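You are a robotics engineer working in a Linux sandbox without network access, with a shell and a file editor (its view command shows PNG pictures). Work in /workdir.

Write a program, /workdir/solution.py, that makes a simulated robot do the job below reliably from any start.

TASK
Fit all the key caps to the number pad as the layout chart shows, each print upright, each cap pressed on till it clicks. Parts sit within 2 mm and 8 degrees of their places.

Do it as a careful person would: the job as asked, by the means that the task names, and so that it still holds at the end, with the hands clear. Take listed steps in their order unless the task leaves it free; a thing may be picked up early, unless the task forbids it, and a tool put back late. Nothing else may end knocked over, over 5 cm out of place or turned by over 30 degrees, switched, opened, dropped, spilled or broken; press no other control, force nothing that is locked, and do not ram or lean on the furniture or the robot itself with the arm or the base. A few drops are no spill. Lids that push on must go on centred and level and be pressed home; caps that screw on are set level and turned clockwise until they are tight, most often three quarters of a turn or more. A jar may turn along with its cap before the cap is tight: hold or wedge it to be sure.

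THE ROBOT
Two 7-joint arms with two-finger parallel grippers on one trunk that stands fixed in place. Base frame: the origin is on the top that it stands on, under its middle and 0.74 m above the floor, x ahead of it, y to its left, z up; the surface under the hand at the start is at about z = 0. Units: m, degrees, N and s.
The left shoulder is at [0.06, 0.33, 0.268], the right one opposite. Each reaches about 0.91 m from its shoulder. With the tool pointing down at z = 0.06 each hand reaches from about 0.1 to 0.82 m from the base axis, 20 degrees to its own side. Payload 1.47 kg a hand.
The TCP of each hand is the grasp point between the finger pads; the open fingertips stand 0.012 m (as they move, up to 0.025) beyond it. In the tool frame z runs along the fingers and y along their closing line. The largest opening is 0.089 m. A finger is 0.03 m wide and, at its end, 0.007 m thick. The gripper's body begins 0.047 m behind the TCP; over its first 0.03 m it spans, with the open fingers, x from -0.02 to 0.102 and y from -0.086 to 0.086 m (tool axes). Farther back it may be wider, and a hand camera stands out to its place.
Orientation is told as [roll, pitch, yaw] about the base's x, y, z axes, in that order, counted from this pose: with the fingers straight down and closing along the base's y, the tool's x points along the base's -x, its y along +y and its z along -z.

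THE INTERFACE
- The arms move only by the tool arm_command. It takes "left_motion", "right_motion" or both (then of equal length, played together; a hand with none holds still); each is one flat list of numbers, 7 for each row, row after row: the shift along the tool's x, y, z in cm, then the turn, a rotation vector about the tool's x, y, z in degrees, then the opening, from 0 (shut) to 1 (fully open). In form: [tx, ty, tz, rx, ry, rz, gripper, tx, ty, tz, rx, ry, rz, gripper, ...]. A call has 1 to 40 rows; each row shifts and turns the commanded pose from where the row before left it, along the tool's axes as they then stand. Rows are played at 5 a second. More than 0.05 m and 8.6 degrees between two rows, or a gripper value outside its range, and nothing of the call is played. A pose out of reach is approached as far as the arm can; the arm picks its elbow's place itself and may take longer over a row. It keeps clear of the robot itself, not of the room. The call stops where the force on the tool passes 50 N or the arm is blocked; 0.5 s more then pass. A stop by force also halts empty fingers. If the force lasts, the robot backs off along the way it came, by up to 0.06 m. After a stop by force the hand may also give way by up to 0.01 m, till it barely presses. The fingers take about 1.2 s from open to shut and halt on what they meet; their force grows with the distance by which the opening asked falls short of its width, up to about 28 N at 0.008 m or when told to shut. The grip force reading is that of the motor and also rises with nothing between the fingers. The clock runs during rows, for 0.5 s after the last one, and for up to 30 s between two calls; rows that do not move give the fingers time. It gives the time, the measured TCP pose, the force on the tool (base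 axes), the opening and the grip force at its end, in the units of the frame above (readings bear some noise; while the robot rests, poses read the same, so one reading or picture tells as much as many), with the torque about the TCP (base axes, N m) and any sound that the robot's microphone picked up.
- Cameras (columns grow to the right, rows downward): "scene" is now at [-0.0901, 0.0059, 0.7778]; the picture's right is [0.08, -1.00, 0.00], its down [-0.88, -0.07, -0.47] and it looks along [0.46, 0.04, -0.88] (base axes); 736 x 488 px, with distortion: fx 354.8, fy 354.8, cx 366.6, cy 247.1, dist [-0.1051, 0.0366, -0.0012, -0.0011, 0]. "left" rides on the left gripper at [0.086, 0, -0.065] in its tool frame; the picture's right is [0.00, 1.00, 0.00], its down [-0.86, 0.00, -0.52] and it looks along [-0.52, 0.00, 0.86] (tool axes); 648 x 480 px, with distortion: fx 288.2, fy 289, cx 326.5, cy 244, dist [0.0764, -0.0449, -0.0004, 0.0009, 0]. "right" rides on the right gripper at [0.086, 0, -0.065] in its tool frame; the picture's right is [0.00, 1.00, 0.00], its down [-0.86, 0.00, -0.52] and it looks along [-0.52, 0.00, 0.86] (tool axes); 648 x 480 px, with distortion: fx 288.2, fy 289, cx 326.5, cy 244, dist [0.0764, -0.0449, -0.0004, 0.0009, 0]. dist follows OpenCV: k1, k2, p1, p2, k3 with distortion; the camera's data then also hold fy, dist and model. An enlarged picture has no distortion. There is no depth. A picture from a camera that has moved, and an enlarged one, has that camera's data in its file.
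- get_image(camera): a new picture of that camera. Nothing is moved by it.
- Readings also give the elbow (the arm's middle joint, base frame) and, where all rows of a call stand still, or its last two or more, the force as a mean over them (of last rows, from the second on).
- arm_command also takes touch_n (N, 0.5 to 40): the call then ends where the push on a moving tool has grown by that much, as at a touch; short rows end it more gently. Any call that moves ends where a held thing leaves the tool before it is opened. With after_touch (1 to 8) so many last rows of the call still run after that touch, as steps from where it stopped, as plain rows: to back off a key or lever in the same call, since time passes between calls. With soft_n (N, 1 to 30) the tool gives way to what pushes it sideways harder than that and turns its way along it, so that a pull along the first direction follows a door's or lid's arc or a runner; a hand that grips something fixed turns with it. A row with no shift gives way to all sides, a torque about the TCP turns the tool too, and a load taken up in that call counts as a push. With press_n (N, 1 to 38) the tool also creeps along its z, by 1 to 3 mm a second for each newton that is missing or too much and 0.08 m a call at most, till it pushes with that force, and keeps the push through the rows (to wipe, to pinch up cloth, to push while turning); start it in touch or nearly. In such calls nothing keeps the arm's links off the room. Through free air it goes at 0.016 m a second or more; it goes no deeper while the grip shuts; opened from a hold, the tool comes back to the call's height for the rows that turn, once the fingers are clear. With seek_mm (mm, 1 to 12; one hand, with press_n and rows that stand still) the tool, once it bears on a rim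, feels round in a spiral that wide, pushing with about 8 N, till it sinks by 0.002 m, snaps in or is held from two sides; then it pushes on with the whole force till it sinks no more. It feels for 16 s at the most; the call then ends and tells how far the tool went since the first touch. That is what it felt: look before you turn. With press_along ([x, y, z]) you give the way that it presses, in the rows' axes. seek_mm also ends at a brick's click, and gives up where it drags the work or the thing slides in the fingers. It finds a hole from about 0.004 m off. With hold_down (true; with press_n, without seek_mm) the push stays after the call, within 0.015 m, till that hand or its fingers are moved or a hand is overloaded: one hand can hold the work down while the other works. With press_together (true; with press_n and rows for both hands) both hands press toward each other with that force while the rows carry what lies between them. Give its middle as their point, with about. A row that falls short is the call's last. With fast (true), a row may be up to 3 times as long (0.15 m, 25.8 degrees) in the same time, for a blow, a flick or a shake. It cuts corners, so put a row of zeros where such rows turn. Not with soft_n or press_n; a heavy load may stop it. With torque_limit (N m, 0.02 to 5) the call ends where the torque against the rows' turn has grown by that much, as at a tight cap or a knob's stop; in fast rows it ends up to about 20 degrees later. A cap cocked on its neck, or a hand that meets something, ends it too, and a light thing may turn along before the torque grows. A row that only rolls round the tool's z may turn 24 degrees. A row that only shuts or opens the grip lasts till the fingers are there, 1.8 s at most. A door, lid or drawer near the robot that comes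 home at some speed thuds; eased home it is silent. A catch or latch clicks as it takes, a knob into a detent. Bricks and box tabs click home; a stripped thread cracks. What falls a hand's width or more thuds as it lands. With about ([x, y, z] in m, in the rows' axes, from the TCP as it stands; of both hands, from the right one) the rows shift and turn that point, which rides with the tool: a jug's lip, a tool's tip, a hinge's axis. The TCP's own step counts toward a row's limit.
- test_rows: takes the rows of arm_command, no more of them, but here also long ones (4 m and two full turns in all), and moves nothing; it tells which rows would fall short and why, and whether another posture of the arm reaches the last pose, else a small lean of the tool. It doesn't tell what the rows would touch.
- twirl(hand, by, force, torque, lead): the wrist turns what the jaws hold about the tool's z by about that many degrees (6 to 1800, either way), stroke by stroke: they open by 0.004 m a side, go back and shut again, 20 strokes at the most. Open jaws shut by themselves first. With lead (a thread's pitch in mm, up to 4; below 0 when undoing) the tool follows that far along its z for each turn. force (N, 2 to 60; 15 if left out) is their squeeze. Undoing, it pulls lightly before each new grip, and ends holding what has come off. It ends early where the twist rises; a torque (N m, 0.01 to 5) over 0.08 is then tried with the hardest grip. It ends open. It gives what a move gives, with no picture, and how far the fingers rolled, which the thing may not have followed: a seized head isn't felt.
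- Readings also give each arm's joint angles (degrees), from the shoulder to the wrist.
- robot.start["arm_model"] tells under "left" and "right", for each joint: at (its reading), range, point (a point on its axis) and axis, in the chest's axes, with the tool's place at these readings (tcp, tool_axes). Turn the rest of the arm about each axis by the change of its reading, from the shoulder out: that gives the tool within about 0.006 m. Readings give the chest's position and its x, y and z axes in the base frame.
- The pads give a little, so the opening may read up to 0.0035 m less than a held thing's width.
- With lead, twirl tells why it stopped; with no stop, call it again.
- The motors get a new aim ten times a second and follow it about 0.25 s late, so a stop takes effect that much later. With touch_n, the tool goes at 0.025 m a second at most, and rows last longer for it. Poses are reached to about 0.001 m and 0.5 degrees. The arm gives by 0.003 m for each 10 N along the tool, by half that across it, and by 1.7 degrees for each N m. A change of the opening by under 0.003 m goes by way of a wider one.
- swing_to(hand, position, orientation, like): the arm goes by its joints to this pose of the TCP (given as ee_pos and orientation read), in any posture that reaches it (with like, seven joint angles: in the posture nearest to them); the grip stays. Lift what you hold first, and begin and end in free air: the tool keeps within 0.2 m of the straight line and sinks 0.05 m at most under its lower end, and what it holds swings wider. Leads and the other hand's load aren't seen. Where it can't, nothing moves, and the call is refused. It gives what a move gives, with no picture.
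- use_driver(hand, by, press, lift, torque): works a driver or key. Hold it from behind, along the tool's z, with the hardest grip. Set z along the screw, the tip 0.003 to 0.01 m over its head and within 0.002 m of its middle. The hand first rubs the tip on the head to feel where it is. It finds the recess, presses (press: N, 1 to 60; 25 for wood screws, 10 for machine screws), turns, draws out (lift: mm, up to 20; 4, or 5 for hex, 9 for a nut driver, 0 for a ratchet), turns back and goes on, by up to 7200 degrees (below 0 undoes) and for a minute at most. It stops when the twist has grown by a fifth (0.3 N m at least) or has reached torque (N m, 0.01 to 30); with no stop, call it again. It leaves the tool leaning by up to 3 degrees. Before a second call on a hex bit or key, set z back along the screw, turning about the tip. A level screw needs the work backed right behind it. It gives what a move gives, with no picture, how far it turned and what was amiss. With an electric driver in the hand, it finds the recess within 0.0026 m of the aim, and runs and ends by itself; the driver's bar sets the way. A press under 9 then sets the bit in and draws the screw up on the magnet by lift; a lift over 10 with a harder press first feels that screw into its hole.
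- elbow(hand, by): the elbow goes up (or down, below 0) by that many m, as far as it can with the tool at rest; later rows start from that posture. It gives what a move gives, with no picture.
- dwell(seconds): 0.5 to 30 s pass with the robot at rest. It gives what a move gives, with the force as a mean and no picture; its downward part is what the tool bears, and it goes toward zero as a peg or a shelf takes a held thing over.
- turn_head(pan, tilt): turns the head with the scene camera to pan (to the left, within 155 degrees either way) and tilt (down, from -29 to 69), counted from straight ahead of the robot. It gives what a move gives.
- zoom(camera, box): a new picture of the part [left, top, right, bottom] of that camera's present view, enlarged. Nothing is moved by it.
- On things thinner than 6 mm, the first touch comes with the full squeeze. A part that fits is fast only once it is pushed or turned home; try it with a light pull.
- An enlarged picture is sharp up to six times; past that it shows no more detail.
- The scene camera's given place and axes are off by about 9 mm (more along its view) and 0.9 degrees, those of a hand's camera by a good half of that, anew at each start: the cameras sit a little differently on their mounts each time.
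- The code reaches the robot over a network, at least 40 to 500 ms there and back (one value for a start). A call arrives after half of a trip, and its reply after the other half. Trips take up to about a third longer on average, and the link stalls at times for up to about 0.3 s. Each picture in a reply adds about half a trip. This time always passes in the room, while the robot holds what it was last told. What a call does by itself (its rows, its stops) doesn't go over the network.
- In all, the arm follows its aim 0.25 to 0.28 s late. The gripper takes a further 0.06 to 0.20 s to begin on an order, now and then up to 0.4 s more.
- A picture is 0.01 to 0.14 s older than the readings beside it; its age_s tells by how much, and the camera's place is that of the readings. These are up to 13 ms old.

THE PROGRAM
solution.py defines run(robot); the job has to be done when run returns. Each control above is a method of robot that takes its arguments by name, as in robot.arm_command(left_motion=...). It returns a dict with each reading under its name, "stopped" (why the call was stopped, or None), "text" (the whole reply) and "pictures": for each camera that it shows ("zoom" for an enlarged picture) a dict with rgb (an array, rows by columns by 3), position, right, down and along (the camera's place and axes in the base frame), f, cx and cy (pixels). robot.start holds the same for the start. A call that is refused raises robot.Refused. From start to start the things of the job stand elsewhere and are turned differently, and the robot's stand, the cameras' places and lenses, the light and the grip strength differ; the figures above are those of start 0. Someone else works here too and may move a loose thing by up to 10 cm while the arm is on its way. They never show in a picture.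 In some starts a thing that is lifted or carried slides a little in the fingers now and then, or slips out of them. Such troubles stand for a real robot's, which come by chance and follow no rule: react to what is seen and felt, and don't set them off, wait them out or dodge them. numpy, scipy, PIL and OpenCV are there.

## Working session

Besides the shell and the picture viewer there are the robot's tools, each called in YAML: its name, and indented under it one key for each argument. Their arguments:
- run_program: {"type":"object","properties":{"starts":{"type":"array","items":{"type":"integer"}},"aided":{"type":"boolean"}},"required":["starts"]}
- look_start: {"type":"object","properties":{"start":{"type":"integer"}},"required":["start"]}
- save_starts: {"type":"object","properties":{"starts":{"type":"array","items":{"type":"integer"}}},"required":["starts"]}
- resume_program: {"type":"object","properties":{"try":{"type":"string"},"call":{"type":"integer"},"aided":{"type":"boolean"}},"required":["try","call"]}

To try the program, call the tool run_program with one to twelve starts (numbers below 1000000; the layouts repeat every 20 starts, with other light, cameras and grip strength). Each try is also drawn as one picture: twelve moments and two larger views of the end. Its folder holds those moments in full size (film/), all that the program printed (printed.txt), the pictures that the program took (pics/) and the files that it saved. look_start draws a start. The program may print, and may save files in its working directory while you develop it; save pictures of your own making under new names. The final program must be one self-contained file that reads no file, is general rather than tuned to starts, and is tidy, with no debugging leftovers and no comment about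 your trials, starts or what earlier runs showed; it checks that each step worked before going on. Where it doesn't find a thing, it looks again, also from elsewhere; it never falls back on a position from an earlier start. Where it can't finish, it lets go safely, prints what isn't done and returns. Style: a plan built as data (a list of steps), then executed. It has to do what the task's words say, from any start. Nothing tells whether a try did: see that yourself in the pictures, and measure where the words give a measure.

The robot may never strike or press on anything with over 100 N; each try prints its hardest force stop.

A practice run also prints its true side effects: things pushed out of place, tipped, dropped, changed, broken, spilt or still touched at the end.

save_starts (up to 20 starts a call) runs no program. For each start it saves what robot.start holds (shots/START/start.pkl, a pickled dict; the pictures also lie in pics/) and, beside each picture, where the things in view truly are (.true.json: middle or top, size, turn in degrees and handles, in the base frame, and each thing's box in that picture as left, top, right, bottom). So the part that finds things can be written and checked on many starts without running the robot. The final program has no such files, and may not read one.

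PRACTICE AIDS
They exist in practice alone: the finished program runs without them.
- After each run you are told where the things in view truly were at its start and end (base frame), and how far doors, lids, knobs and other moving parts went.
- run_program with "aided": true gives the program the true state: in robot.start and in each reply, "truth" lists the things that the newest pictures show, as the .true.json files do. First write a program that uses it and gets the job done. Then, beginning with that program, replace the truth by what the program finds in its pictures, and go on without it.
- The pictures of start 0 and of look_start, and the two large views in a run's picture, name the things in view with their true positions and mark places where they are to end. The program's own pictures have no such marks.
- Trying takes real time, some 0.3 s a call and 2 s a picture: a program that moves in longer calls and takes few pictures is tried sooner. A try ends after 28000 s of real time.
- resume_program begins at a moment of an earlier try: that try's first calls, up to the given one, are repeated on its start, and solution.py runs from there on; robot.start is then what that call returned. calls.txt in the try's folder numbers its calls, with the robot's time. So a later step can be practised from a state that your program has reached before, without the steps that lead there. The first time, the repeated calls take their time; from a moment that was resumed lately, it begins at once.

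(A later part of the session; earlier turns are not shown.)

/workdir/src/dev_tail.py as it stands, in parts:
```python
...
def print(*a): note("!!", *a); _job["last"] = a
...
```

```bash
cd /workdir; grep -n -B6 -A6 "stopped in row" runs/017_start233/trace.txt | cut -c1-260; cat runs/017_start233/printed.txt | head -60 | cut -c1-250
```

```text
28-states/carry_49.pkl
29-l 76.0 [393.4 -59.7 104.8] e [ 3.3 -0.  -0.2] [0.1, -0.2, 0.0] F [-0.2, 0.2, -0.1] w 0.0153 j [  79   20  -31  116   14   47 -140]  
30-  held [-0.38 -0.06 -0.  ] lean 2.8 score 0.90 key 2 0.97/0.76 w 0.0153
31-states/seat_51.pkl
32-l 77.9 [389.5 -59.6  86.6] e [-0.3  0.1  0.9] [0.1, -0.2, 0.1] F [0.1, 0.2, 0.2] w 0.0153 j [  78   21  -30  118   15   44 -140]  
33-l 79.2 [390.  -60.   74.7] e [ 0.2 -0.3  0.1] [0.1, -0.2, 0.1] F [-0.4, -0.4, 0.3] w 0.0153 j [  78   23  -29  118   16   43 -141]  
34:l 81.4 [390.  -59.4  69.9] e [0.2 0.3 0.8] [0.1, 0.3, -0.4] F [-0.1, -0.5, 1.1] w 0.0153 j [  77   23  -28  118   16   43 -142] stopped in row 6 (left hand): the force on the tool changed  
35-  seat miss [-0.19  0.26  0.24] w 0.0153 snaps 0
36-l 83.4 [390.5 -58.7  81.6] e [ 0.5  0.7 -0.3] [-0.4, -0.2, 0.1] F [-0.7, 0.7, 0.2] w 0.0209 j [  77   21  -29  118   15   43 -141]  
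37-l 84.6 [383.6 -60.3 122.8] e [ 0.7 -0.6  0.1] [0.1, -0.2, 0.1] F [0.1, -0.8, -0.9] w 0.0001 j [  79   16  -30  117   10   49 -137]  
38-  on stem [0.4  0.16] tilt 1.6 yaw 0.4 score 0.86 key 2 2 0.98/0.51
39-states/press_57.pkl
40-l 86.5 [385.1 -60.9  79.5] e [ 2.2 -1.2  0.1] [-0.2, 0.1, 0.1] F [0.8, -0.5, -0.3] w 0.0001 j [  76   21  -27  119   14   43 -140]  
41-l 87.5 [382.9 -60.2  78.3] e [ 0.  -0.5 -1.1] [-0.2, 0.1, 0.1] F [-0.3, 0.0, -0.4] w 0.0001 j [  76   21  -27  119   14   43 -140]  
42-l 89.0 [381.6 -58.8  74.4] e [-1.3  0.9  0.3] [0.2, 0.1, -0.3] F [-0.1, 0.2, 0.8] w 0.0001 j [  76   21  -27  119   14   43 -140]  
43:l 92.2 [382.1 -59.2  72.4] e [-0.8  0.5  8.4] [0.1, 0.2, -0.2] F [-0.7, 0.6, 0.9] w 0.0001 j [  78   22  -29  119   15   42 -141] stopped in row 11 (left hand): the force on the tool changed ['heard: snap']
44-l 93.2 [380.9 -58.7 104.8] e [-2.   1.  -0.2] [0.0, -0.5, -0.2] F [0.9, -0.4, 0.0] w 0.0001 j [  79   18  -30  119   12   46 -138]  
45-  pressed 0.0 pitch 0 felt True snaps 1
46-states/inspect_62.pkl
47-inspect left [483.13   2.67  19.94] tilt 0 score 1.07 again 0
48-l 97.9 [482.9   2.1 104.8] e [-0.2 -0.6 -0.2] [0.1, -0.1, 132.9] F [-0.2, 0.0, 1.2] w 0.089 j [ 85  32 -53 110  32  54 -31]  
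49-  first [482.69   3.    19.87] tilt 0 score 1.17 key 14 0.90/0.29 others []
--
56-states/carry_71.pkl
57-l 111.4 [316.3 -77.9 105.4] e [-0.1  0.8  0.4] [0.0, -0.1, 0.2] F [-0.6, -0.1, 1.0] w 0.0149 j [  87   14  -30  124   10   45 -129]  
58-  held [ 0.01 -0.03 -0.  ] lean 1.2 score 1.11 key 14 0.88/0.29 w 0.0149
59-states/seat_73.pkl
60-l 112.8 [316.  -78.1  86.8] e [-0.4  0.6  0.4] [0.0, -0.1, -0.2] F [0.6, 0.9, 0.9] w 0.0149 j [  86   16  -29  125   11   42 -130]  
61-l 114.2 [316.9 -78.7  76.1] e [ 0.5 -0.   0.8] [0.0, -0.1, -0.2] F [0.3, -1.1, 0.4] w 0.0149 j [  86   17  -28  125   12   40 -131]  
62:l 116.4 [316.9 -79.   70.8] e [ 0.5 -0.3  1. ] [0.0, -0.1, -0.2] F [0.0, 0.5, 0.3] w 0.0149 j [  85   18  -28  125   13   40 -132] stopped in row 7 (left hand): the force on the tool changed  
63-  seat miss [-0.51 -0.32 -0.02] w 0.0149 snaps 0
64-l 118.4 [316.3 -79.3  83.3] e [-0.6 -0.3  0.5] [-0.1, 0.3, 0.3] F [0.6, 0.2, 0.1] w 0.0211 j [  85   16  -28  124   12   42 -130]  
65-l 119.6 [318.3 -78.3 122.6] e [ 2.1  0.4 -0.1] [0.2, 0.0, 0.2] F [0.2, -0.3, 1.1] w 0.0 j [  86   12  -29  122    8   48 -128]  
66-  on stem [ 0.26 -0.04] tilt 0.1 yaw -0.2 score 1.11 key 14 14 0.89/0.29
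67-states/press_79.pkl
68-l 121.0 [317.8 -80.2  78.9] e [ 1.6 -1.5 -0.5] [0.1, 0.0, -0.1] F [0.1, 0.1, 0.4] w 0.0 j [  84   17  -26  124   11   41 -130]  
69-l 122.0 [315.5 -78.7  79.5] e [-0.7 -0.   0.1] [0.1, 0.0, -0.2] F [0.4, 0.0, 0.8] w 0.0 j [  84   17  -26  125   11   41 -130]  
70-l 123.5 [315.2 -77.5  74.9] e [-1.   1.2  0.8] [0.1, 0.1, -0.1] F [0.7, -0.2, -0.6] w 0.0 j [  84   17  -26  125   11   40 -130]  
71:l 126.2 [315.1 -79.2  72.3] e [-1.1 -0.5  8.3] [0.1, 0.1, -0.2] F [-1.1, 0.0, 1.5] w 0.0 j [  83   17  -26  125   12   40 -130] stopped in row 10 (left hand): the force on the tool changed ['heard: snap']
72-l 127.2 [316.1 -77.2 103.4] e [-0.1  1.5 -1.6] [-0.1, -0.3, 0.3] F [-0.3, 1.0, -1.2] w 0.0 j [  84   13  -26  124    8   44 -128]  
73-  pressed -0.1 pitch 0 felt True snaps 1
74-states/inspect_84.pkl
75-inspect left [212.96  64.05  19.95] tilt 0 score 0.92 again 0
76-l 129.3 [213.3  63.5 105.5] e [ 0.3 -0.6  0.5] [-0.3, 0.1, -9.5] F [0.1, -0.7, 0.4] w 0.0891 j [  83  -22  -25  159  -13   41 -120]  
77-  first [213.02  64.48  19.88] tilt 0 score 1.12 key 12 0.98/0.73 others []
--
85-l 140.4 [327.1 -43.1 102.1] e [ 0.8 -2.5 -2.9] [0.2, 0.0, 0.0] F [-0.8, -0.1, 0.6] w 0.0152 j [  82   10  -28  129    6   43 -130]  
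86-  held [-0.21 -0.    0.01] lean 2.2 score 0.83 key 12 0.95/0.68 w 0.0152
87-states/seat_95.pkl
88-l 142.3 [325.6 -41.1  87. ] e [-0.5 -0.5  0.7] [0.1, -0.1, -0.1] F [0.0, 0.2, 1.0] w 0.0152 j [  82   11  -27  130    8   40 -131]  
89-l 143.7 [325.3 -39.2  76.5] e [-0.8  1.4  1.3] [-0.3, -0.1, 0.0] F [0.7, 0.6, 0.9] w 0.0152 j [  81   12  -27  131    9   38 -132]  
90-l 144.7 [326.2 -40.3  75.2] e [0.1 0.3 0. ] [-0.2, 0.0, 0.0] F [0.2, 0.4, -0.7] w 0.0152 j [  81   12  -27  131    9   38 -133]  
91:l 146.7 [325.9 -40.5  71.8] e [-0.2  0.1  2.1] [0.2, -0.1, 0.0] F [0.8, -1.2, -0.3] w 0.0152 j [  81   13  -26  131    9   38 -132] stopped in row 6 (left hand): the force on the tool changed  
92-  seat miss [ 0.25  0.08 -1.12] w 0.0152 snaps 0
93-l 148.9 [325.2 -39.6  83.8] e [-0.7  0.9  0. ] [0.1, 0.4, 0.0] F [0.6, -0.1, -0.1] w 0.0208 j [  81   11  -27  130    8   40 -132]  
94-l 150.0 [327.  -40.2 121.9] e [ 1.2  0.4 -0.9] [-0.1, 0.0, -0.1] F [-0.8, -1.0, 0.4] w 0.0002 j [  81    6  -27  129    4   45 -129]  
95-  on stem [0.08 0.34] tilt 1.0 yaw -0.5 score 0.82 key 12 12 0.98/0.74
96-states/press_102.pkl
97-l 151.9 [328.  -40.5  77.7] e [ 2.2  0.1 -1.7] [0.0, 0.1, -0.1] F [0.3, -0.6, 0.0] w 0.0002 j [  79   12  -25  130    8   39 -132]  
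98-l 152.8 [325.4 -40.1  79.1] e [-0.4  0.5 -0.3] [-0.1, 0.0, -0.1] F [0.3, -0.2, 0.1] w 0.0002 j [  79   12  -25  131    8   39 -132]  
99-l 154.4 [324.3 -41.2  75.5] e [-1.5 -0.6  1.4] [-0.1, 0.0, -0.1] F [-0.2, -0.5, 0.4] w 0.0002 j [  79   12  -25  131    8   38 -132]  
100:l 157.4 [325.6 -41.9  72.6] e [-0.2 -1.3  8.6] [-0.1, 0.0, -0.1] F [0.5, 1.0, 0.4] w 0.0002 j [  79   13  -24  131    9   38 -132] stopped in row 11 (left hand): the force on the tool changed ['heard: snap']
101-l 158.4 [324.9 -39.9 103.8] e [-0.9  0.7 -1.2] [0.1, -0.1, -0.1] F [-0.7, 0.2, -0.8] w 0.0002 j [  79    8  -25  130    5   43 -129]  
102-  pressed 0.2 pitch 0 felt True snaps 1
103-states/inspect_107.pkl
104-inspect left [489.89 119.88  19.95] tilt 0 score 0.89 again 0
105-l 160.8 [490.6 119.7 107.1] e [ 0.7 -0.2  2.1] [0.2, 0.1, 6.9] F [0.0, 0.0, 0.0] w 0.0887 j [  61   14  -36  124   11   45 -155]  
106-  first [490.35 120.06  19.83] tilt 0 score 1.03 key 3 0.99/0.40 others []
--
114-states/carry_117.pkl
115-l 176.3 [383.5 -80.  104.2] e [ 0.8 -1.3 -0.8] [-0.1, 0.1, -179.7] F [0.6, 0.3, 0.0] w 0.0152 j [100  30 -54 113  30  52  32]  
116-  held [-0.13  0.06  0.01] lean 1.2 score 0.80 key 3 0.97/0.68 w 0.0152
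117-states/seat_119.pkl
118-l 178.4 [382.9 -78.4  85.8] e [ 0.2  0.3 -0.5] [-0.1, 0.1, -179.9] F [0.4, 0.6, -0.3] w 0.0152 j [100  32 -53 114  33  50  30]  
119-l 179.8 [382.6 -78.7  75.2] e [-0.1  0.  -0. ] [-0.1, 0.1, -179.9] F [0.5, 0.8, 0.2] w 0.0152 j [ 99  33 -52 114  34  49  29]  
120:l 181.7 [382.8 -79.8  73. ] e [ 0.1 -1.1  3.3] [-0.1, 0.1, -179.9] F [-0.4, 0.3, 0.1] w 0.0152 j [ 99  33 -51 114  34  49  29] stopped in row 6 (left hand): the force on the tool changed  
121-  seat miss [ 0.06  1.09 -2.27] w 0.0152 snaps 0
122-l 183.9 [382.9 -78.8  85.9] e [0.1 1.  0.9] [0.0, 0.1, 179.6] F [0.0, -0.6, -0.2] w 0.0209 j [100  31 -52 114  32  50  29]  
123-l 185.1 [382.5 -76.9 121. ] e [-0.4  1.8 -1.8] [0.1, -0.3, -179.9] F [-0.6, 0.4, 0.4] w 0.0001 j [102  27 -55 113  28  54  32]  
124-  on stem [-0.15 -0.03] tilt 1.0 yaw -0.6 score 0.87 key 3 3 0.98/0.47
125-states/press_125.pkl
126-l 187.0 [383.7 -78.2  80.1] e [0.8 0.5 0.7] [0.1, -0.1, 180.0] F [0.8, 0.0, 0.0] w 0.0001 j [ 98  32 -50 114  32  49  29]  
127-l 188.5 [382.4 -79.5  74.5] e [-0.5 -0.8  0.4] [0.2, 0.0, 179.9] F [0.3, -0.2, 0.0] w 0.0001 j [ 99  33 -51 114  34  49  28]  
128:l 191.4 [382.8 -80.4  72.2] e [-0.1 -1.7  8.2] [0.2, -0.1, 179.9] F [-1.1, -0.1, 1.7] w 0.0001 j [ 98  33 -51 114  34  49  28] stopped in row 11 (left hand): the force on the tool changed ['heard: snap']
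129-l 192.4 [381.3 -77.8 103.3] e [-1.6  0.9 -1.7] [0.1, 0.1, 179.9] F [-0.5, -0.3, 0.4] w 0.0001 j [101  29 -54 114  30  52  31]  
130-  pressed -0.2 pitch 0 felt True snaps 1
131-states/inspect_129.pkl
132-inspect left [491.97 179.85  19.94] tilt 0 score 0.92 again 0
133-l 195.8 [330.7 439.3 300.3] e [ 0.7 -0.7  0.3] [-0.1, 0.1, 119.8] F [0.0, -0.2, -0.2] w 0.0001 j [ 38 -54 -39 135 -30  91 -48]  
134-l 199.6 [491.6 180.7 104.2] e [-0.4  0.8 -0.8] [0.0, 0.0, 86.9] F [-0.6, -0.2, -0.1] w 0.0884 j [ 79  16 -61 129  20  45 -89]  
--
142-states/carry_139.pkl
143-l 212.1 [344.9 -61.9 105.2] e [ 0.9 -2.3  0.2] [0.0, 0.0, -179.9] F [1.0, 0.6, 0.2] w 0.0151 j [119  33 -70 121  39  54  26]  
144-  held [0.29 0.   0.01] lean 0.7 score 0.80 key 10 0.95/0.82 w 0.0151
145-states/seat_141.pkl
146-l 214.0 [344.7 -59.6  86.4] e [0.9 0.  0.7] [0.1, 0.0, 180.0] F [0.5, 0.4, -0.2] w 0.0151 j [117  34 -68 122  41  52  25]  
147-l 215.4 [343.7 -60.1  75.4] e [-0.1 -0.5  0.8] [0.1, 0.0, -180.0] F [-0.1, -0.3, 0.2] w 0.0151 j [116  35 -66 122  42  50  24]  
148:l 217.0 [343.4 -59.4  73.4] e [-0.4  0.2  4.3] [0.1, 0.0, 180.0] F [-1.8, -0.1, 1.6] w 0.0151 j [116  35 -65 123  43  50  24] stopped in row 4 (left hand): the force on the tool changed  
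149-  seat miss [-0.4  -0.24 -3.3 ] w 0.0151 snaps 0
150-l 218.9 [343.4 -59.8  84.7] e [ 0.  -0.4 -0.7] [0.1, -0.1, -180.0] F [0.5, 0.4, -0.2] w 0.0212 j [117  34 -67 122  41  51  25]  
151-l 220.1 [345.4 -60.2 123.3] e [ 0.6 -0.6  0.6] [-0.2, 0.1, -180.0] F [-0.3, -0.6, 0.2] w 0.0002 j [121  30 -73 121  35  55  29]  
152-  on stem [-0.22  0.13] tilt 0.4 yaw -0.2 score 0.91 key 10 10 0.99/0.85
153-states/press_147.pkl
154-l 222.3 [345.1 -59.3  79.2] e [ 0.3  0.3 -0.2] [-0.3, 0.1, -180.0] F [0.0, 0.4, -0.5] w 0.0002 j [116  34 -66 122  41  51  25]  
155-l 223.9 [343.9 -59.4  74.5] e [-0.9  0.2  0.4] [0.3, 0.0, -180.0] F [-0.2, -0.3, -0.1] w 0.0002 j [116  34 -65 123  42  50  24]  
156:l 226.6 [344.9 -59.7  72.5] e [ 0.1 -0.1  8.5] [-0.1, -0.1, -180.0] F [0.0, 0.5, 1.2] w 0.0002 j [115  34 -64 122  42  50  25] stopped in row 10 (left hand): the force on the tool changed ['heard: snap']
157-l 227.6 [343.5 -59.7 103.7] e [-1.3 -0.1 -1.3] [0.1, 0.1, -179.9] F [-0.3, 0.5, -0.1] w 0.0002 j [119  31 -69 122  37  52  28]  
158-  pressed 0.1 pitch 0 felt True snaps 1
159-states/inspect_151.pkl
160-inspect left [248.96 235.98  19.94] tilt 0 score 0.85 again 0
161-l 230.3 [329.7 441.  300.3] e [-0.3  1.   0.3] [0.2, 0.0, 120.1] F [0.6, -0.7, 0.1] w 0.0002 j [ 38 -54 -39 135 -30  91 -48]  
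162-l 233.1 [247.1 235.7 102.7] e [-1.9 -0.3 -2.3] [-0.1, -0.4, 72.4] F [0.3, -0.5, -1.1] w 0.0889 j [ 57 -55 -38 175 -36  60 -54]  
--
167-l 242.5 [255.  233.9  45.7] e [ 1.  -1.  -0.3] [0.1, -9.8, 162.8] F [0.2, 0.4, -0.7] w 0.0249 j [ 51 -23 -31 170 -16  41  19]  
168-l 244.3 [254.7 233.9  45.7] e [ 0.1 -0.4 -0.1] [0.1, -9.8, 162.8] F [0.5, 0.7, -0.5] w 0.016 j [ 51 -23 -31 170 -16  41  19]  
169-l 245.4 [258.1 234.1  84.1] e [-0.8  0.7  0.6] [-0.3, -10.5, 162.8] F [0.2, -0.3, -0.6] w 0.016 j [ 49 -31 -28 167 -16  52  20]  
170-states/put_down_161.pkl
171-l 247.5 [362.1 180.8 104.6] e [ 1.5  1.2 -0.4] [0.1, 0.0, 153.6] F [0.3, 0.6, -0.5] w 0.016 j [ 57 -16 -32 154 -13  41   9]  
172-l 249.8 [364.3 178.2  61. ] e [-1.4  1.1  0.3] [0.0, -9.7, 153.2] F [0.5, -0.2, 0.0] w 0.016 j [ 60   0 -34 146   0  43   0]  
173:l 252.7 [364.9 176.3  45.6] e [-0.8 -0.8  5.9] [0.2, -10.1, 153.2] F [-0.1, -0.2, 0.0] w 0.016 j [ 60   4 -33 146   4  41  -3] stopped in row 10 (left hand): the force on the tool changed 
174-  put down [360.65 179.63  14.  ] yaw -207 pitch -10 [-0.84 -0.78 -0.14]
175-l 255.3 [369.4 172.9  76.5] e [-0.2 -1.1  0.4] [-0.2, -10.2, 153.7] F [0.3, -0.5, -0.5] w 0.0282 j [ 60  -1 -33 144  -1  47   1]  
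176-states/inspect_167.pkl
177-inspect left [360.65 179.63  21.  ] tilt 0 score 1.01 again 0
178-l 257.5 [360.7 179.2 104.5] e [ 0.1 -0.4 -0.5] [0.0, 0.4, 153.3] F [0.6, -0.8, -0.2] w 0.0889 j [ 56 -16 -31 154 -13  40  10]  
179-  first [359.26 178.96  19.86] tilt 0 score 1.01 key 0 0.88/0.35 others []
--
186-states/carry_176.pkl
187-l 272.2 [381.8 -22.2 106.6] e [-1.4 -0.6  1.6] [-0.3, 0.1, 0.1] F [-0.1, -0.2, 0.7] w 0.0152 j [  74   12  -27  125    8   44 -138]  
188-  held [-0.26  0.02  0.01] lean 2.5 score 0.79 key 0 0.85/0.31 w 0.0152
189-states/seat_178.pkl
190-l 274.1 [382.4 -21.3  86.4] e [-0.6  0.3  0.5] [0.2, 0.1, 0.1] F [-0.1, 0.7, 0.1] w 0.0152 j [  73   15  -26  126   10   42 -139]  
191-l 275.5 [383.2 -21.8  74.8] e [ 0.2 -0.2  0. ] [0.2, 0.1, -0.3] F [-0.4, 0.2, 0.7] w 0.0152 j [  72   16  -25  126   10   40 -140]  
192:l 277.8 [383.8 -22.   70.2] e [ 0.8 -0.4  0.9] [0.2, 0.1, -0.3] F [0.2, 0.0, 0.0] w 0.0152 j [  72   17  -24  126   11   40 -141] stopped in row 6 (left hand): the force on the tool changed  
193-  seat miss [-0.77 -0.44  0.1 ] w 0.0152 snaps 0
194-l 279.8 [383.4 -21.8  81.7] e [-0.4  0.2 -0.5] [-0.3, 0.2, 0.2] F [0.7, 1.3, 1.0] w 0.0213 j [  72   15  -25  126   10   41 -140]  
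195-l 281.0 [384.5 -22.2 121.9] e [ 1.6 -0.6 -0.9] [-0.1, -0.3, 0.0] F [0.0, -0.5, 0.5] w 0.0 j [  72   10  -25  124    6   46 -137]  
196-  on stem [ 0.46 -0.02] tilt 0.6 yaw -0.1 score 0.90 key 0 0 0.87/0.34
197-states/press_184.pkl
198-l 282.9 [384.2 -22.9  79.5] e [ 1.3 -1.3  0.1] [-0.1, -0.2, 0.0] F [0.2, 0.1, 0.3] w 0.0 j [  70   16  -23  126    9   40 -139]  
199-l 283.8 [382.7 -20.9  79.1] e [-0.2  0.7 -0.3] [-0.1, -0.2, 0.0] F [0.7, -0.5, -0.7] w 0.0 j [  71   15  -23  126    9   40 -139]  
200-l 285.4 [381.8 -20.8  74.5] e [-1.1  0.8  0.4] [-0.1, 0.3, 0.0] F [-0.2, -0.9, -0.8] w 0.0 j [  70   16  -23  126   10   40 -140]  
201:l 288.0 [381.9 -20.7  72.3] e [-1.   0.9  8.3] [0.3, 0.2, 0.1] F [0.0, 0.5, 0.8] w 0.0 j [  70   16  -23  126   10   40 -139] stopped in row 9 (left hand): the force on the tool changed  ['heard: snap']
202-l 289.0 [381.9 -21.5 105. ] e [-1.   0.1  0. ] [-0.2, -0.4, 0.1] F [-0.2, 0.0, 0.3] w 0.0 j [  70   12  -23  126    7   43 -137]  
203-  pressed -0.1 pitch 0 felt True snaps 1
204-states/inspect_189.pkl
205-inspect left [451.95 267.68  19.94] tilt 0 score 0.80 again 0
206-l 291.6 [450.2 267.7 104.5] e [-1.8  0.  -0.5] [0.0, 0.0, 43.2] F [-0.4, -0.8, 1.0] w 0.0889 j [  48   -3  -40  142   -3   40 -125]  
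207-  first [452.13 268.09  19.94] tilt 0 score 0.91 key 1 0.99/0.50 others []
--
217-  held [-0.34 -0.06  0.  ] lean 3.7 score 0.83 key 1 0.98/0.28 w 0.0152
218-states/seat_201.pkl
219-l 306.5 [384.3 -39.8  86. ] e [ 1.4  0.9 -0.4] [0.1, 0.1, 89.9] F [0.4, 0.5, 0.4] w 0.0152 j [ 73  17 -25 122  11  42 -49]  
< truncated lines 154-326 >
..., -0.2, 0.1] w 0.0153 j [  49   -3   -4  147    0   36 -134]  
445-r 580.4 [325.1 -59.2  75.3] e [-0.3  0.4  0.2] [0.0, 0.1, 0.2] F [-0.8, -1.4, 0.2] w 0.0153 j [  49   -1   -4  147    0   34 -134]  
446:r 581.8 [325.1 -59.1  73.2] e [-0.3  0.5  3.6] [0.0, 0.0, 0.2] F [1.0, -0.9, -0.2] w 0.0153 j [  49   -1   -4  147    0   34 -134] stopped in row 4 (right hand): the force on the tool changed 
447-  seat miss [ 0.31  0.53 -2.59] w 0.0153 snaps 0
448-r 584.2 [325.6 -58.4  85.5] e [0.5 0.7 0.3] [0.0, 0.1, -0.3] F [0.3, 0.0, 0.2] w 0.0207 j [  49   -3   -3  146    0   36 -134]  
449-r 585.4 [325.6 -59.6 121.9] e [-0.1  0.  -0.9] [0.0, 0.0, -0.3] F [-0.3, 0.0, 0.9] w 0.0 j [  49   -8   -3  145   -1   43 -134]  
450-  on stem [ 0.39 -0.25] tilt 0.3 yaw 0.7 score 0.72 key 13 13 0.99/0.85
451-states/press_399.pkl
452-r 587.3 [327.2 -60.2  78.6] e [ 1.5 -0.6 -0.8] [0.0, 0.0, 0.2] F [0.4, 0.3, -0.8] w 0.0 j [  48   -2   -3  147    0   35 -135]  
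453-r 588.2 [325.9 -59.3  79.7] e [0.2 0.3 0.3] [0.1, -0.1, 0.2] F [0.1, 0.2, 0.8] w 0.0 j [  48   -2   -3  147    0   35 -135]  
454-r 589.8 [326.2 -59.6  75.5] e [0.5 0.  1.4] [0.1, 0.0, -0.3] F [-0.2, 0.3, 0.4] w 0.0 j [  48   -1   -3  147    0   34 -134]  
455:r 592.6 [325.5 -59.2  72.4] e [-0.2  0.4  8.4] [0.0, 0.0, -0.3] F [0.0, -0.4, 0.8] w 0.0 j [  48   -1   -3  147    0   34 -134] stopped in row 10 (right hand): the force on the tool change ['heard: snap']
456-r 593.6 [327.3 -60.3 105.1] e [ 1.6 -0.7  0.1] [0.1, -0.1, 0.2] F [-0.4, 0.3, 0.1] w 0.0 j [  48   -6   -3  146    0   40 -135]  
457-  pressed 0.0 pitch 0 felt True snaps 1
458-states/inspect_404.pkl
459-inspect right [ 453.1  -214.36   19.94] tilt 0 score 0.99 again 0
460-r 595.9 [ 453.6 -216.7  105.6] e [ 0.5 -2.3  0.6] [-0.1, 0.3, -30.2] F [0.6, -1.1, -0.2] w 0.0887 j [  32    0  -16  139    0   41 -134]  
461-  first [ 452.95 -214.55   19.89] tilt 0 score 1.10 key 9 0.99/0.84 others []
--
470-r 610.7 [342.3 -39.3 103.5] e [-2.1  1.3 -1.5] [0.1, 0.1, 179.9] F [-0.2, -0.6, -0.1] w 0.0151 j [ 40  -1   6 140   0  40  46]  
471-  held [-0.25  0.12  0.01] lean 0.0 score 0.76 key 9 0.96/0.80 w 0.0151
472-states/seat_416.pkl
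473-r 612.6 [343.5 -40.5  86.5] e [-1.1  0.1  0.6] [0.1, 0.1, 179.9] F [1.1, 0.3, 0.0] w 0.0151 j [ 40   2   5 141   0  37  46]  
474-r 613.6 [344.9 -40.5  86.4] e [0.3 0.1 0.5] [0.1, 0.1, 179.9] F [0.3, 0.5, -0.2] w 0.0151 j [ 40   2   5 141   0  37  46]  
475-r 614.9 [344.7 -40.5  74.1] e [ 0.1  0.1 -0.7] [0.1, 0.0, 180.0] F [0.5, -0.4, -0.3] w 0.0151 j [ 40   4   5 142  -1  35  46]  
476:r 616.3 [344.8 -40.4  73.3] e [0.2 0.2 4. ] [0.0, 0.1, 179.9] F [0.3, -0.9, 0.7] w 0.0151 j [ 40   4   5 142  -1  35  46] stopped in row 3 (right hand): the force on the tool changed 
477-  seat miss [ 0.18 -0.19 -3.03] w 0.0151 snaps 0
478-r 618.5 [345.5 -40.4  85.4] e [0.7 0.  0.1] [0.0, 0.1, 180.0] F [-0.6, -0.1, -0.2] w 0.0213 j [ 40   2   6 141   0  37  46]  
479-r 619.7 [345.  -40.  122.9] e [0.2 0.6 0.1] [-0.2, -0.1, 179.9] F [-0.5, 1.0, -0.5] w 0.0 j [ 40  -3   6 139   1  44  45]  
480-  on stem [0.07 0.09] tilt 0.2 yaw -0.6 score 0.81 key 9 9 0.98/0.82
481-states/press_423.pkl
482-r 621.6 [345.8 -39.9  79. ] e [ 1.   0.7 -0.4] [-0.1, -0.2, 179.9] F [0.5, 0.4, 0.2] w 0.0 j [ 40   3   6 141   0  36  46]  
483-r 623.1 [343.8 -41.5  74. ] e [-1.  -0.9 -0.1] [-0.2, -0.2, 179.9] F [-0.5, 0.4, 0.3] w 0.0 j [ 40   3   6 142   0  35  46]  
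484:r 625.9 [344.  -40.8  72.5] e [-0.8 -0.2  8.5] [0.2, -0.1, 180.0] F [0.8, -0.5, 0.5] w 0.0 j [ 40   4   6 142  -1  35  46] stopped in row 10 (right hand): the force on the tool change ['heard: snap']
485-r 626.9 [344.9 -41.3 104.4] e [ 0.1 -0.7 -0.6] [-0.2, 0.4, -180.0] F [0.1, -0.4, -0.1] w 0.0 j [ 39  -1   6 141   0  40  45]  
486-  pressed 0.1 pitch 0 felt True snaps 1
487-states/inspect_427.pkl
488-inspect right [ 461.91 -374.49   19.94] tilt 0 score 0.72 again 0
489-r 630.3 [ 461.4 -374.5  105.1] e [-0.5 -0.   0.1] [0.1, -0.2, 100.2] F [0.4, 1.0, 0.6] w 0.0885 j [ 10  -1 -16 140   0  41  74]  
490-  first [ 462.07 -374.23   19.96] tilt 0 score 0.94 key 8 0.99/0.53 others [0.41]
--
495-r 639.4 [ 451.  -376.1   42.1] e [ 0.7  0.4 -0.1] [0.1, 0.0, -168.5] F [-0.4, 0.4, -0.3] w 0.0246 j [ 10   7 -16 145   4  29 -21]  
496-r 641.0 [ 450.9 -376.1   41.9] e [ 0.2  0.2 -0.2] [0.1, 0.0, -168.5] F [0.5, 0.0, 0.2] w 0.017 j [ 10   7 -16 145   4  28 -21]  
497-r 642.1 [ 450.4 -377.4   81. ] e [ 0.1 -0.9  0.8] [0.1, 0.0, -169.0] F [-0.1, -0.2, 0.2] w 0.017 j [ 10   0 -17 144   0  36 -18]  
498-states/put_down_437.pkl
499-r 644.9 [ 398.8 -181.3  103.8] e [-2.7 -0.7 -1.2] [-0.2, 0.2, -126.2] F [0.6, -0.1, -0.3] w 0.017 j [ 26  -7  -2 148   0  40 -30]  
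500-r 646.6 [ 395.9 -189.8   56.9] e [ 1.1 -0.1 -0. ] [0.1, -0.2, -126.4] F [0.0, 0.2, 0.7] w 0.017 j [ 25   0  -2 150   0  30 -31]  
501:r 649.5 [ 396.2 -189.    41.9] e [1.4 0.7 6. ] [0.0, -0.2, -126.3] F [-0.4, 0.6, 0.8] w 0.017 j [ 25   2  -2 151   0  27 -31] stopped in row 11 (right hand): the force on the tool change 
502-  put down [ 401.52 -180.62   14.  ] yaw -126 pitch 0 [ 1.39  0.73 -0.01]
503-r 652.1 [ 396.7 -188.6   72.3] e [ 0.5  0.4 -0.6] [-0.2, 0.2, -126.3] F [-0.5, -0.4, 0.2] w 0.0283 j [ 25  -3  -2 150   0  33 -31]  
504-states/inspect_443.pkl
505-inspect right [ 401.52 -180.62   21.  ] tilt 0 score 0.94 again 0
506-r 654.1 [ 402.8 -180.8  104.8] e [ 1.3 -0.2 -0.2] [0.2, 0.1, -126.4] F [0.2, -0.5, -0.1] w 0.0889 j [ 25  -7  -1 147   0  40 -30]  
507-  first [ 402.87 -179.82   19.94] tilt 0 score 1.05 key 8 0.98/0.52 others []
--
513-states/carry_451.pkl
514-r 664.4 [342.9 -21.6 104.9] e [-1.9 -0.5 -0.1] [0.0, 0.4, -89.7] F [0.7, 0.3, 0.3] w 0.0151 j [ 37   1  11 138   0  40 -43]  
515-  held [-0.71 -0.02  0.  ] lean 1.0 score 0.75 key 8 0.94/0.46 w 0.0151
516-states/seat_453.pkl
517-r 666.3 [344.4 -20.9  86.3] e [-0.4 -0.3  0.3] [0.1, 0.0, -89.8] F [0.1, -0.2, -1.0] w 0.0151 j [ 37   4  11 138  -1  38 -42]  
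518-r 667.7 [344.7 -20.8  75.4] e [-0.1 -0.2  0.5] [0.0, -0.1, -90.3] F [0.0, -0.3, -0.7] w 0.0151 j [ 37   6  11 138  -2  36 -41]  
519:r 669.2 [344.7 -20.4  73.3] e [-0.1  0.2  3.9] [-0.1, -0.1, -90.3] F [0.0, 0.5, 1.3] w 0.0151 j [ 37   6  11 138  -2  36 -41] stopped in row 4 (right hand): the force on the tool changed 
520-  seat miss [ 0.19 -0.11 -2.89] w 0.0151 snaps 0
521-r 671.2 [345.3 -20.6  84.3] e [ 0.6 -0.2 -1. ] [-0.1, -0.1, -89.8] F [0.8, -0.2, 0.0] w 0.0213 j [ 36   5  11 138  -1  38 -42]  
522-r 672.4 [343.9 -22.4 124.3] e [-0.9 -0.9  1.5] [0.3, 0.2, -89.8] F [-0.1, 0.1, -0.3] w 0.0 j [ 36  -1  11 137   0  44 -43]  
523-  on stem [0.14 0.04] tilt 0.4 yaw -1.7 score 0.92 key 8 8 0.99/0.50
524-states/press_459.pkl
525-r 674.4 [343.8 -20.8  79.8] e [-1.   0.7  0.4] [0.0, -0.1, -90.3] F [0.9, 0.4, 0.0] w 0.0 j [ 36   5  11 138  -2  37 -41]  
526-r 675.4 [344.4 -21.2  79.1] e [-0.4  0.3 -0.3] [0.0, 0.0, -90.1] F [0.7, 0.3, 0.8] w 0.0 j [ 36   5  11 138  -2  36 -41]  
527:r 677.3 [345.  -21.9  73.6] e [ 0.2 -0.4 -0.5] [0.0, 0.0, -90.1] F [0.1, -0.6, -0.5] w 0.0 j [ 36   6  11 139  -2  36 -41] stopped in row 4 (right hand): the force on the tool changed 
528:r 679.8 [346.  -21.7  72.6] e [ 1.2 -0.2  8.6] [0.0, -0.1, -90.2] F [-0.1, -0.6, 0.8] w 0.0 j [ 36   6  11 139  -2  35 -41] stopped in row 9 (right hand): the force on the tool changed ['heard: snap']
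529-r 680.8 [344.8 -22.1 104.7] e [-0.  -0.6 -0.3] [0.1, 0.0, -89.6] F [0.0, 0.2, 0.8] w 0.0 j [ 36   2  12 138  -1  41 -43]  
530-  pressed 0.2 pitch 0 felt True snaps 1
531-states/inspect_464.pkl
532-inspect right [ 160.48 -218.24    8.03] tilt 97 score 0.93 again 1
533-r 684.0 [ 188.8 -189.4  104.3] e [ 0.1  0.5 -0.7] [-0.2, -14.7, -134.7] F [-0.3, -0.2, 0.3] w 0.0888 j [ 36 -35  12 168   8  62  -5]  
534-  first [ 159.62 -219.56    8.04] tilt 98 score 0.50 key False 0.99/0.50 others []
--
541-r 708.3 [ 152.1 -211.3   32.7] e [ 0.2 -0.8  0.3] [-0.1, 44.8, 136.5] F [0.2, 1.1, 0.7] w 0.0247 j [ 44 -12  53 171 -25  53 158]  
542-r 709.8 [ 152.1 -211.3   32.7] e [ 0.1 -0.3  0.1] [-0.2, 44.8, 136.5] F [0.0, 0.7, -1.1] w 0.0182 j [ 44 -12  53 171 -25  53 158]  
543-r 711.0 [ 135.8 -194.9   60.7] e [-0.7  0.9 -0.9] [0.2, 45.0, 136.3] F [0.1, -0.4, 1.6] w 0.0182 j [ 51 -18  51 168 -15  61 152]  
544-states/put_down_477.pkl
545-r 715.9 [ 402.6 -211.9  106.2] e [1.1 1.5 1.2] [-0.2, -0.1, 78.7] F [-0.1, 0.0, 0.2] w 0.0182 j [ 18  -9   1 149   0  40 120]  
546-r 718.1 [ 398.8 -229.6   59.1] e [ 0.7  1.2 -0.3] [0.3, -20.0, 78.8] F [-0.3, -0.1, 0.4] w 0.0182 j [ 25  -4 -14 156  42  27  74]  
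547:r 720.8 [ 398.2 -231.6   44.2] e [ 0.1 -0.8  5.8] [-0.2, -20.1, 78.9] F [-1.4, -1.0, 0.1] w 0.0182 j [ 26  -1 -14 156  48  24  69] stopped in row 10 (right hand): the force on the tool change 
548-  put down [ 401.52 -213.37   14.  ] yaw 79 pitch -20 [ 0.12 -0.77 -0.21]
549-r 723.4 [ 395.7 -242.6   72.5] e [-0.5 -0.9 -0.9] [-0.1, -19.8, 78.8] F [-0.4, -0.1, 0.7] w 0.0307 j [ 23  -8 -14 158  36  29  78]  
550-states/inspect_483.pkl
551-inspect right [ 401.52 -213.37   21.  ] tilt 32 score 0.86 again 0
552-r 725.5 [ 401.  -213.3  104.9] e [-0.5  0.1 -0.1] [-0.3, 0.1, 78.6] F [0.3, 0.4, 0.1] w 0.0886 j [ 16  -9   3 150   0  40 120]  
553-  first [ 400.78 -218.25   19.92] tilt 0 score 1.12 key 4 0.99/0.59 others []
--
560-states/carry_492.pkl
561-r 738.1 [366.5 -20.2 102.5] e [ 1.9  1.4 -2.5] [0.2, 0.1, 179.8] F [-0.9, -0.1, -0.6] w 0.0151 j [ 31   5  14 134  -2  41  47]  
562-  held [-0.28  0.1   0.01] lean 0.4 score 0.77 key 4 0.96/0.61 w 0.0151
563-states/seat_494.pkl
564-r 740.0 [365.  -21.2  86.1] e [ 0.3  0.4 -0. ] [0.2, 0.1, -179.9] F [0.1, -0.7, 0.2] w 0.0151 j [ 31   7  14 135  -3  38  48]  
565-r 741.4 [365.3 -22.1  74.6] e [ 0.6 -0.5 -0.4] [0.2, 0.1, -179.9] F [-0.1, 0.4, -0.4] w 0.0151 j [ 31   8  14 136  -4  37  48]  
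566:r 742.9 [364.9 -22.   73.4] e [ 0.2 -0.4  3.9] [0.0, -0.1, -179.9] F [0.0, 0.8, 0.9] w 0.0151 j [ 31   8  14 136  -3  36  48] stopped in row 4 (right hand): the force on the tool changed 
567-  seat miss [ 0.16  0.45 -2.86] w 0.0151 snaps 0
568-r 744.9 [365. -22.  86.] e [0.1 0.  0.6] [-0.1, -0.1, 179.8] F [-0.1, 0.2, -0.2] w 0.0212 j [ 31   6  14 135  -2  38  47]  
569-r 746.1 [363.1 -20.1 121.4] e [-0.8  1.5 -1.4] [-0.1, 0.0, 179.8] F [-0.5, -0.7, 0.8] w 0.0002 j [ 31   2  15 134  -1  44  46]  
570-  on stem [0.12 0.32] tilt 0.8 yaw 0.5 score 0.76 key 4 4 0.98/0.58
571-states/press_500.pkl
572-r 747.9 [364.1 -21.5  78.1] e [ 0.2  0.1 -1.3] [-0.1, -0.1, 179.8] F [-0.8, -0.4, 0.5] w 0.0002 j [ 31   8  15 136  -3  37  48]  
573-r 749.5 [363.9 -22.8  74.8] e [ 0.  -1.2  0.7] [-0.1, -0.1, -179.8] F [0.3, -0.5, -0.1] w 0.0002 j [ 31   8  15 136  -3  36  47]  
574:r 752.1 [364.2 -22.   72.5] e [ 0.3 -0.4  8.5] [0.0, -0.1, -179.7] F [0.1, -0.5, 0.7] w 0.0002 j [ 31   8  15 136  -3  36  48] stopped in row 9 (right hand): the force on the tool changed ['heard: snap']
575-r 753.1 [363.8 -22.6 105.1] e [-0.1 -1.   0.1] [0.0, 0.3, 179.7] F [-0.7, 0.0, -0.8] w 0.0002 j [ 30   4  15 135  -2  41  47]  
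576-  pressed 0.1 pitch 0 felt True snaps 1
577-states/inspect_504.pkl
578-inspect right [252.04 295.03   5.92] tilt 0 score 0.99 again 0
579-r 756.2 [252.3 296.2 106. ] e [0.3 1.2 1. ] [0.1, 0.0, -167.4] F [0.2, -0.4, -0.9] w 0.0885 j [ 60  45  20  74 -15  64  68]  
580-  first [248.88 294.42   5.96] tilt 0 score 0.42 key False 0.98/0.58 others []
--
586-r 769.1 [250.3 304.5  30.6] e [0.6 0.7 0. ] [-0.1, 0.1, -77.3] F [-0.1, 0.0, -1.2] w 0.0437 j [ 53  56  31  73 -30  59 -15]  
587-r 770.9 [249.6 304.7  30.5] e [-0.5  0.5 -0.1] [-0.1, 0.1, -77.3] F [-0.6, -0.5, 0.4] w 0.0346 j [ 53  56  31  73 -30  59 -15]  
588-r 772.0 [249.  302.5  66.6] e [-0.7 -1.3 -2. ] [-0.3, -0.5, -77.8] F [0.6, -0.6, -0.5] w 0.0346 j [ 53  53  32  72 -28  64 -15]  
589-states/put_down_516.pkl
590-r 776.3 [ 318.4 -214.3  105.3] e [-1.4 -0.9  0.3] [0.2, 0.2, -125.9] F [0.8, 0.9, 0.4] w 0.0346 j [  7 -27  20 164  13  43 -40]  
591-r 777.8 [ 327.5 -203.1   59. ] e [ 1.9  2.2 -0.3] [0.2, 0.2, -125.8] F [-0.6, -0.2, 0.0] w 0.0346 j [  5 -14  23 164  11  30 -37]  
592:r 780.5 [ 325.6 -204.4   44.6] e [-0.   0.9  6.3] [0.1, 0.2, -125.8] F [0.9, 0.3, 1.1] w 0.0346 j [  5 -11  23 165  10  26 -36] stopped in row 10 (right hand): the force on the tool change 
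593-  put down [ 319.77 -213.37   14.  ] yaw -126 pitch 0 [-0.    0.89  0.26]
594-r 783.1 [ 325.8 -204.7   76.3] e [ 0.2 -0.3  0.7] [-0.3, -0.1, -125.8] F [-0.6, -0.7, 0.8] w 0.0467 j [  6 -18  21 163  12  35 -38]  
595-states/inspect_522.pkl
596-inspect right [ 319.77 -213.37   21.  ] tilt 0 score 1.05 again 0
597-r 786.9 [ 320.5 -212.9  104.4] e [ 0.7  0.5 -0.6] [-0.2, 0.0, 144.3] F [-0.6, 0.8, 0.8] w 0.0891 j [ -9 -30  37 162  25  45  41]  
598-  first [ 320.01 -211.86   19.88] tilt 0 score 1.08 key 7 0.99/0.31 others []
--
606-  held [-0.53  0.05  0.01] lean 0.6 score 0.93 key 7 0.97/0.30 w 0.0152
607-states/seat_532.pkl
608-r 798.9 [355.1 -79.2  87.2] e [ 0.1 -0.5  1. ] [0.2, -0.1, 180.0] F [0.5, 0.3, -0.3] w 0.0152 j [ -8  -2  49 145   2  37  39]  
609-r 800.3 [353.9 -78.1  74.1] e [-1.1  0.6 -1. ] [-0.2, 0.2, 180.0] F [0.4, -0.6, 0.2] w 0.0152 j [ -8   0  49 146  -1  34  41]  
610-r 801.2 [354.2 -78.3  75.2] e [-0.8  0.4  0.1] [0.3, -0.2, 179.9] F [-1.1, -0.4, -0.3] w 0.0152 j [ -8   1  49 145  -1  35  41]  
611-r 802.2 [355.4 -78.3  74.9] e [ 0.4  0.4 -0.2] [-0.2, -0.2, 180.0] F [-1.1, 0.6, -0.1] w 0.0152 j [ -8   1  48 145   0  34  40]  
612:r 803.9 [355.2 -78.   73.2] e [0.2 0.7 3.6] [-0.3, 0.0, 179.9] F [0.8, 0.2, 0.9] w 0.0152 j [ -8   1  48 145  -1  34  41] stopped in row 5 (right hand): the force on the tool changed 
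613-  seat miss [ 0.17 -0.7  -2.62] w 0.0152 snaps 0
614-r 805.9 [354.5 -77.8  84.7] e [-0.7  0.2 -0.5] [0.2, 0.0, 179.9] F [0.6, 0.8, 0.1] w 0.0209 j [ -8  -2  49 145   2  36  40]  
615-r 807.1 [353.2 -78.1 124. ] e [-1.1  0.6  1.3] [0.1, 0.2, 179.8] F [0.8, 0.0, 0.7] w 0.0001 j [ -6 -10  47 143  10  44  33]  
616-  on stem [0.19 0.13] tilt 1.9 yaw 0.5 score 0.92 key 7 7 0.99/0.31
617-states/press_540.pkl
618-r 808.5 [353.6 -77.9  79.5] e [-0.7  0.8  0.1] [0.2, 0.1, 179.8] F [-0.5, 0.0, 0.5] w 0.0001 j [ -8  -1  49 145   1  35  40]  
619-r 810.1 [355.7 -79.3  74.6] e [ 1.4 -0.6  0.5] [0.1, 0.1, 179.8] F [-0.5, -0.4, -0.1] w 0.0001 j [ -8   0  49 145  -1  34  41]  
620:r 812.5 [355.4 -79.1  72.5] e [ 1.1 -0.4  8.5] [-0.1, 0.0, -179.8] F [0.7, -0.5, 1.5] w 0.0001 j [ -8   1  49 145  -1  34  41] stopped in row 8 (right hand): the force on the tool changed ['heard: snap']
621-r 813.5 [354.  -79.2 103.2] e [-0.3 -0.5 -1.8] [0.0, -0.1, -180.0] F [-0.6, -0.2, -1.1] w 0.0001 j [ -8  -6  48 144   7  40  35]  
622-  pressed 0.1 pitch 0 felt True snaps 1
623-r 815.3 [351.8 -79.8 241.6] e [-2.3 -0.8  1.6] [-0.1, 0.0, -180.0] F [-0.4, 0.4, 0.4] w 0.0001 j [ -4 -22  39 132  15  67  28]  
624-r 817.8 [ 329.7 -440.1  299.4] e [-0.3 -0.1 -0.6] [0.1, 0.1, -120.2] F [0.4, 0.8, 0.5] w 0.0001 j [ 38 -54 -39 136 -30  91 -48]  
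625-states/survey_547.pkl
626-last survey; doubts []
All caps are fitted and have clicked home.
```

```bash
cd /workdir; grep -B3 -A3 "arm was blocked" runs/017_start233/trace.txt | cut -c1-200 | head -9; grep -n "^40[0-3]\b\|^ *40[0-3]" runs/017_start212/calls.txt | cut -c1-300; grep -n "^ *21[5-6]\b" runs/017_start233/calls.txt | cut -c1-300; cat dev/lib.py | head -50; python - <<'E'
import pickle
s=pickle.load(open('shots/0/start.pkl','rb'))
import json
print(json.dumps(s['arm_model']['left'])[:1500]); print(s['chest position'] if 'chest position' in s else [k for k in s])
E
```

```text
states/inspect_213.pkl
inspect left [ 160.47 -218.25    8.03] tilt 97 score 0.93 again 0
  test left hand would fall short: row 9 (row 9: the arm would meet the other arm; short by 0.029 m and 0.0 degrees; no clear posture reaches the last pose f
l 325.9 [ 168.5 -208.9  104.3] e [ 8.   9.3 -0.7] [0.1, -0.2, 135.2] F [-0.5, 0.3, 0.7] w 0.0886 j [ 95  24 -18 107  10  50  27] stopped in row 10 (left hand): the arm was blocked (arm near 
!! Step inspect: the left arm stopped: stopped in row 10 (left hand): the arm was blocked (arm near the other arm); the commanded pose is now the measured one.
l 327.7 [ 172.7 -208.7  134.8] e [4.1 0.2 0.5] [0.0, -0.1, 135.5] F [0.0, -0.7, -0.1] w 0.0886 j [ 95  22 -18 106   8  54  28]  
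l 329.9 [ 229.2 -142.9  241.2] e [0.3 2.8 1.2] [0.1, -0.1, 135.5] F [-0.8, -0.4, 0.3] w 0.0886 j [ 89   6 -20 108   2  66  24]  
l 333.0 [330.5 439.2 299.8] e [ 0.5 -0.8 -0.2] [0.0, 0.0, 120.2] F [0.0, 0.2, 0.5] w 0.0886 j [ 38 -54 -39 136 -30  91 -48]  
400:400 556.9 s test_rows
401:401 557.4 s test_rows
402:402 562.4 s arm_command
403:403 564.2 s arm_command
215:215 323.2 s test_rows
216:216 325.9 s arm_command
import sys,glob,pickle,time,os
for f in sorted(glob.glob('/workdir/src/p*.py')): exec(compile(open(f).read(),f,'exec'))
np.set_printoptions(suppress=True,linewidth=170,precision=2)
R0=np.diag([-1.,1.,-1.])
RC=np.array([[0,1,0],[-np.cos(np.radians(CAMERA_LEAN)),0,-np.sin(np.radians(CAMERA_LEAN))],[-np.sin(np.radians(CAMERA_LEAN)),0,np.cos(np.radians(CAMERA_LEAN))]]).T
def mk(v):
    p=v['pic']; c=np.array([p['cx'],p['cy']])
    if v['cam']=='scene': return View(p['rgb'],p['f'],c,np.array(p['position']),np.array([p['right'],p['down'],p['along']]).T)
    h=v['cam']; P=np.array(v['r'][h+'_ee_pos']); R=Rotation.from_euler('xyz',v['r'][h+'_orientation'],degrees=True).as_matrix()@R0
    return View(p['rgb'],p['f'],c,P+R@CAMERA_PLACE,R@RC)
def sheet(ims,n,w,path='v/a.png'):
    h=w*ims[0].shape[0]//ims[0].shape[1]
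    ims=[cv2.resize(np.clip(i,0,255).astype(np.uint8),(w,h),interpolation=cv2.INTER_AREA) for i in ims]
    while len(ims)%n: ims.append(ims[0]*0)
    cv2.imwrite(path,np.vstack([np.hstack(ims[i:i+n]) for i in range(0,len(ims),n)])[:,:,::-1])
def draw(view,cap,img=None,col=(0,255,0)):
    im=np.ascontiguousarray(np.clip(view.rgb if img is None else img,0,255).astype(np.uint8))
    f=cap.facing(view); P=view.pixels(cap.world(cap.shape.corners))
    for a,b,f1,f2 in EDGES:
        if max(f[f1],f[f2])>0: cv2.line(im,tuple(np.rint(P[a]*16).astype(int)),tuple(np.rint(P[b]*16).astype(int)),col,1,cv2.LINE_AA,4)
    return im
def text(im,s,y=22,sc=0.7): cv2.putText(im,s,(4,y),0,sc,(255,255,0),2); return im
def capviews():
    C=pickle.load(open('dev/cal.pkl','rb')); out=[]
    for d in sorted(C):
        V=pickle.load(open(d+'/views.pkl','rb'))
        for v in V:
            if v['tag']=='cap' and not (d[-3:]=='100' and v['cam']=='left'):
                t=min(v['truth'] or [v['t']],key=lambda t:np.hypot(*(np.array(t['centre'][:2])-v['t']['centre'][:2])))
                if np.hypot(*(np.array(t['centre'][:2])-v['t']['centre'][:2]))>0.003: continue
                out.append((d[-3:],v['i'],mk(v).moved(C[d][v['cam']]),v['t'],v))
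    return out
def chart0():
    import json
    rgb=cv2.imread('runs/003_start0/pics/005_zoom.png')[:,:,::-1].copy(); j=json.load(open('runs/003_start0/pics/005_zoom.json')); j['rgb']=rgb
    return Chart(mk(dict(pic=j,cam='scene')),chart_homography(rgb))
def kept(run):
    K=pickle.load(open(run+'/kept.pkl','rb')); Z=sorted(glob.glob(run+'/pics/*_zoom.png'),key=lambda f:int(os.path.basename(f).split('_')[0]))
    import json
    F=[json.load(open(z[:-3]+'json')) for z in Z]
    for k in K:
        c=[i for i in range(min(k['n']+1,len(Z))) if abs(F[i]['f']-k['view'][0])<0.02 and abs(F[i]['cx']-k['view'][1][0])<0.02 and abs(F[i]['cy']-k['view'][1][1])<0.02]
        k['file']=Z[c[-1]] if c else None
    return K
def kv(k): return View(cv2.imread(k['file'])[:,:,::-1].copy(),*k['view'])
def ktable(K):
    k=[k for k in K if k['tag']=='chart'][0]; return Table(Pad(**k['pad']),Block(**k['mat']),Chart(kv(k),k['mapping']))
def note(*a): print(*a)
class _U(pickle.Unpickler):
    def persistent_load(s, p): return globals()[p[1]] if p[0] == "g" else None if p[0] == "r" else np.load(p[1])
{"at": [81.34, -49.65, -44.24, 125.12, -32.35, 94.18, -133.53], "range": [[-175.0, 175.0], [-116.0, 118.0], [-175.0, 175.0], [-3.0, 181.0], [-175.0, 175.0], [-95.0, 178.0], [-175.0, 175.0]], "point": [[0.06, 0.33, 0.0], [0.06, 0.33, 0.0], [0.0264, 0.5507, 0.1897], [0.0663, 0.5322, 0.2184], [0.3282, 0.3167, 0.3092], [0.3282, 0.3167, 0.3092], [0.3809, 0.2617, 0.2123]], "axis": [[0.0, 0.0, -1.0], [0.9886, 0.1506, 0.0], [0.1148, -0.7534, -0.6475], [0.6403, 0.5544, -0.5317], [-0.6873, 0.7226, -0.0741], [0.7245, 0.6893, 0.0024], [-0.0025, -0.0008, 1.0]], "slides": [false, false, false, false, false, false, false], "tcp": [0.3812, 0.2618, 0.0625], "tool_axes": [[-1.0, -0.0009, -0.0025], [-0.0009, 1.0, 0.0008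], [0.0025, 0.0008, -1.0]]}
[-0.0001, 0.0, 0.2678]
```

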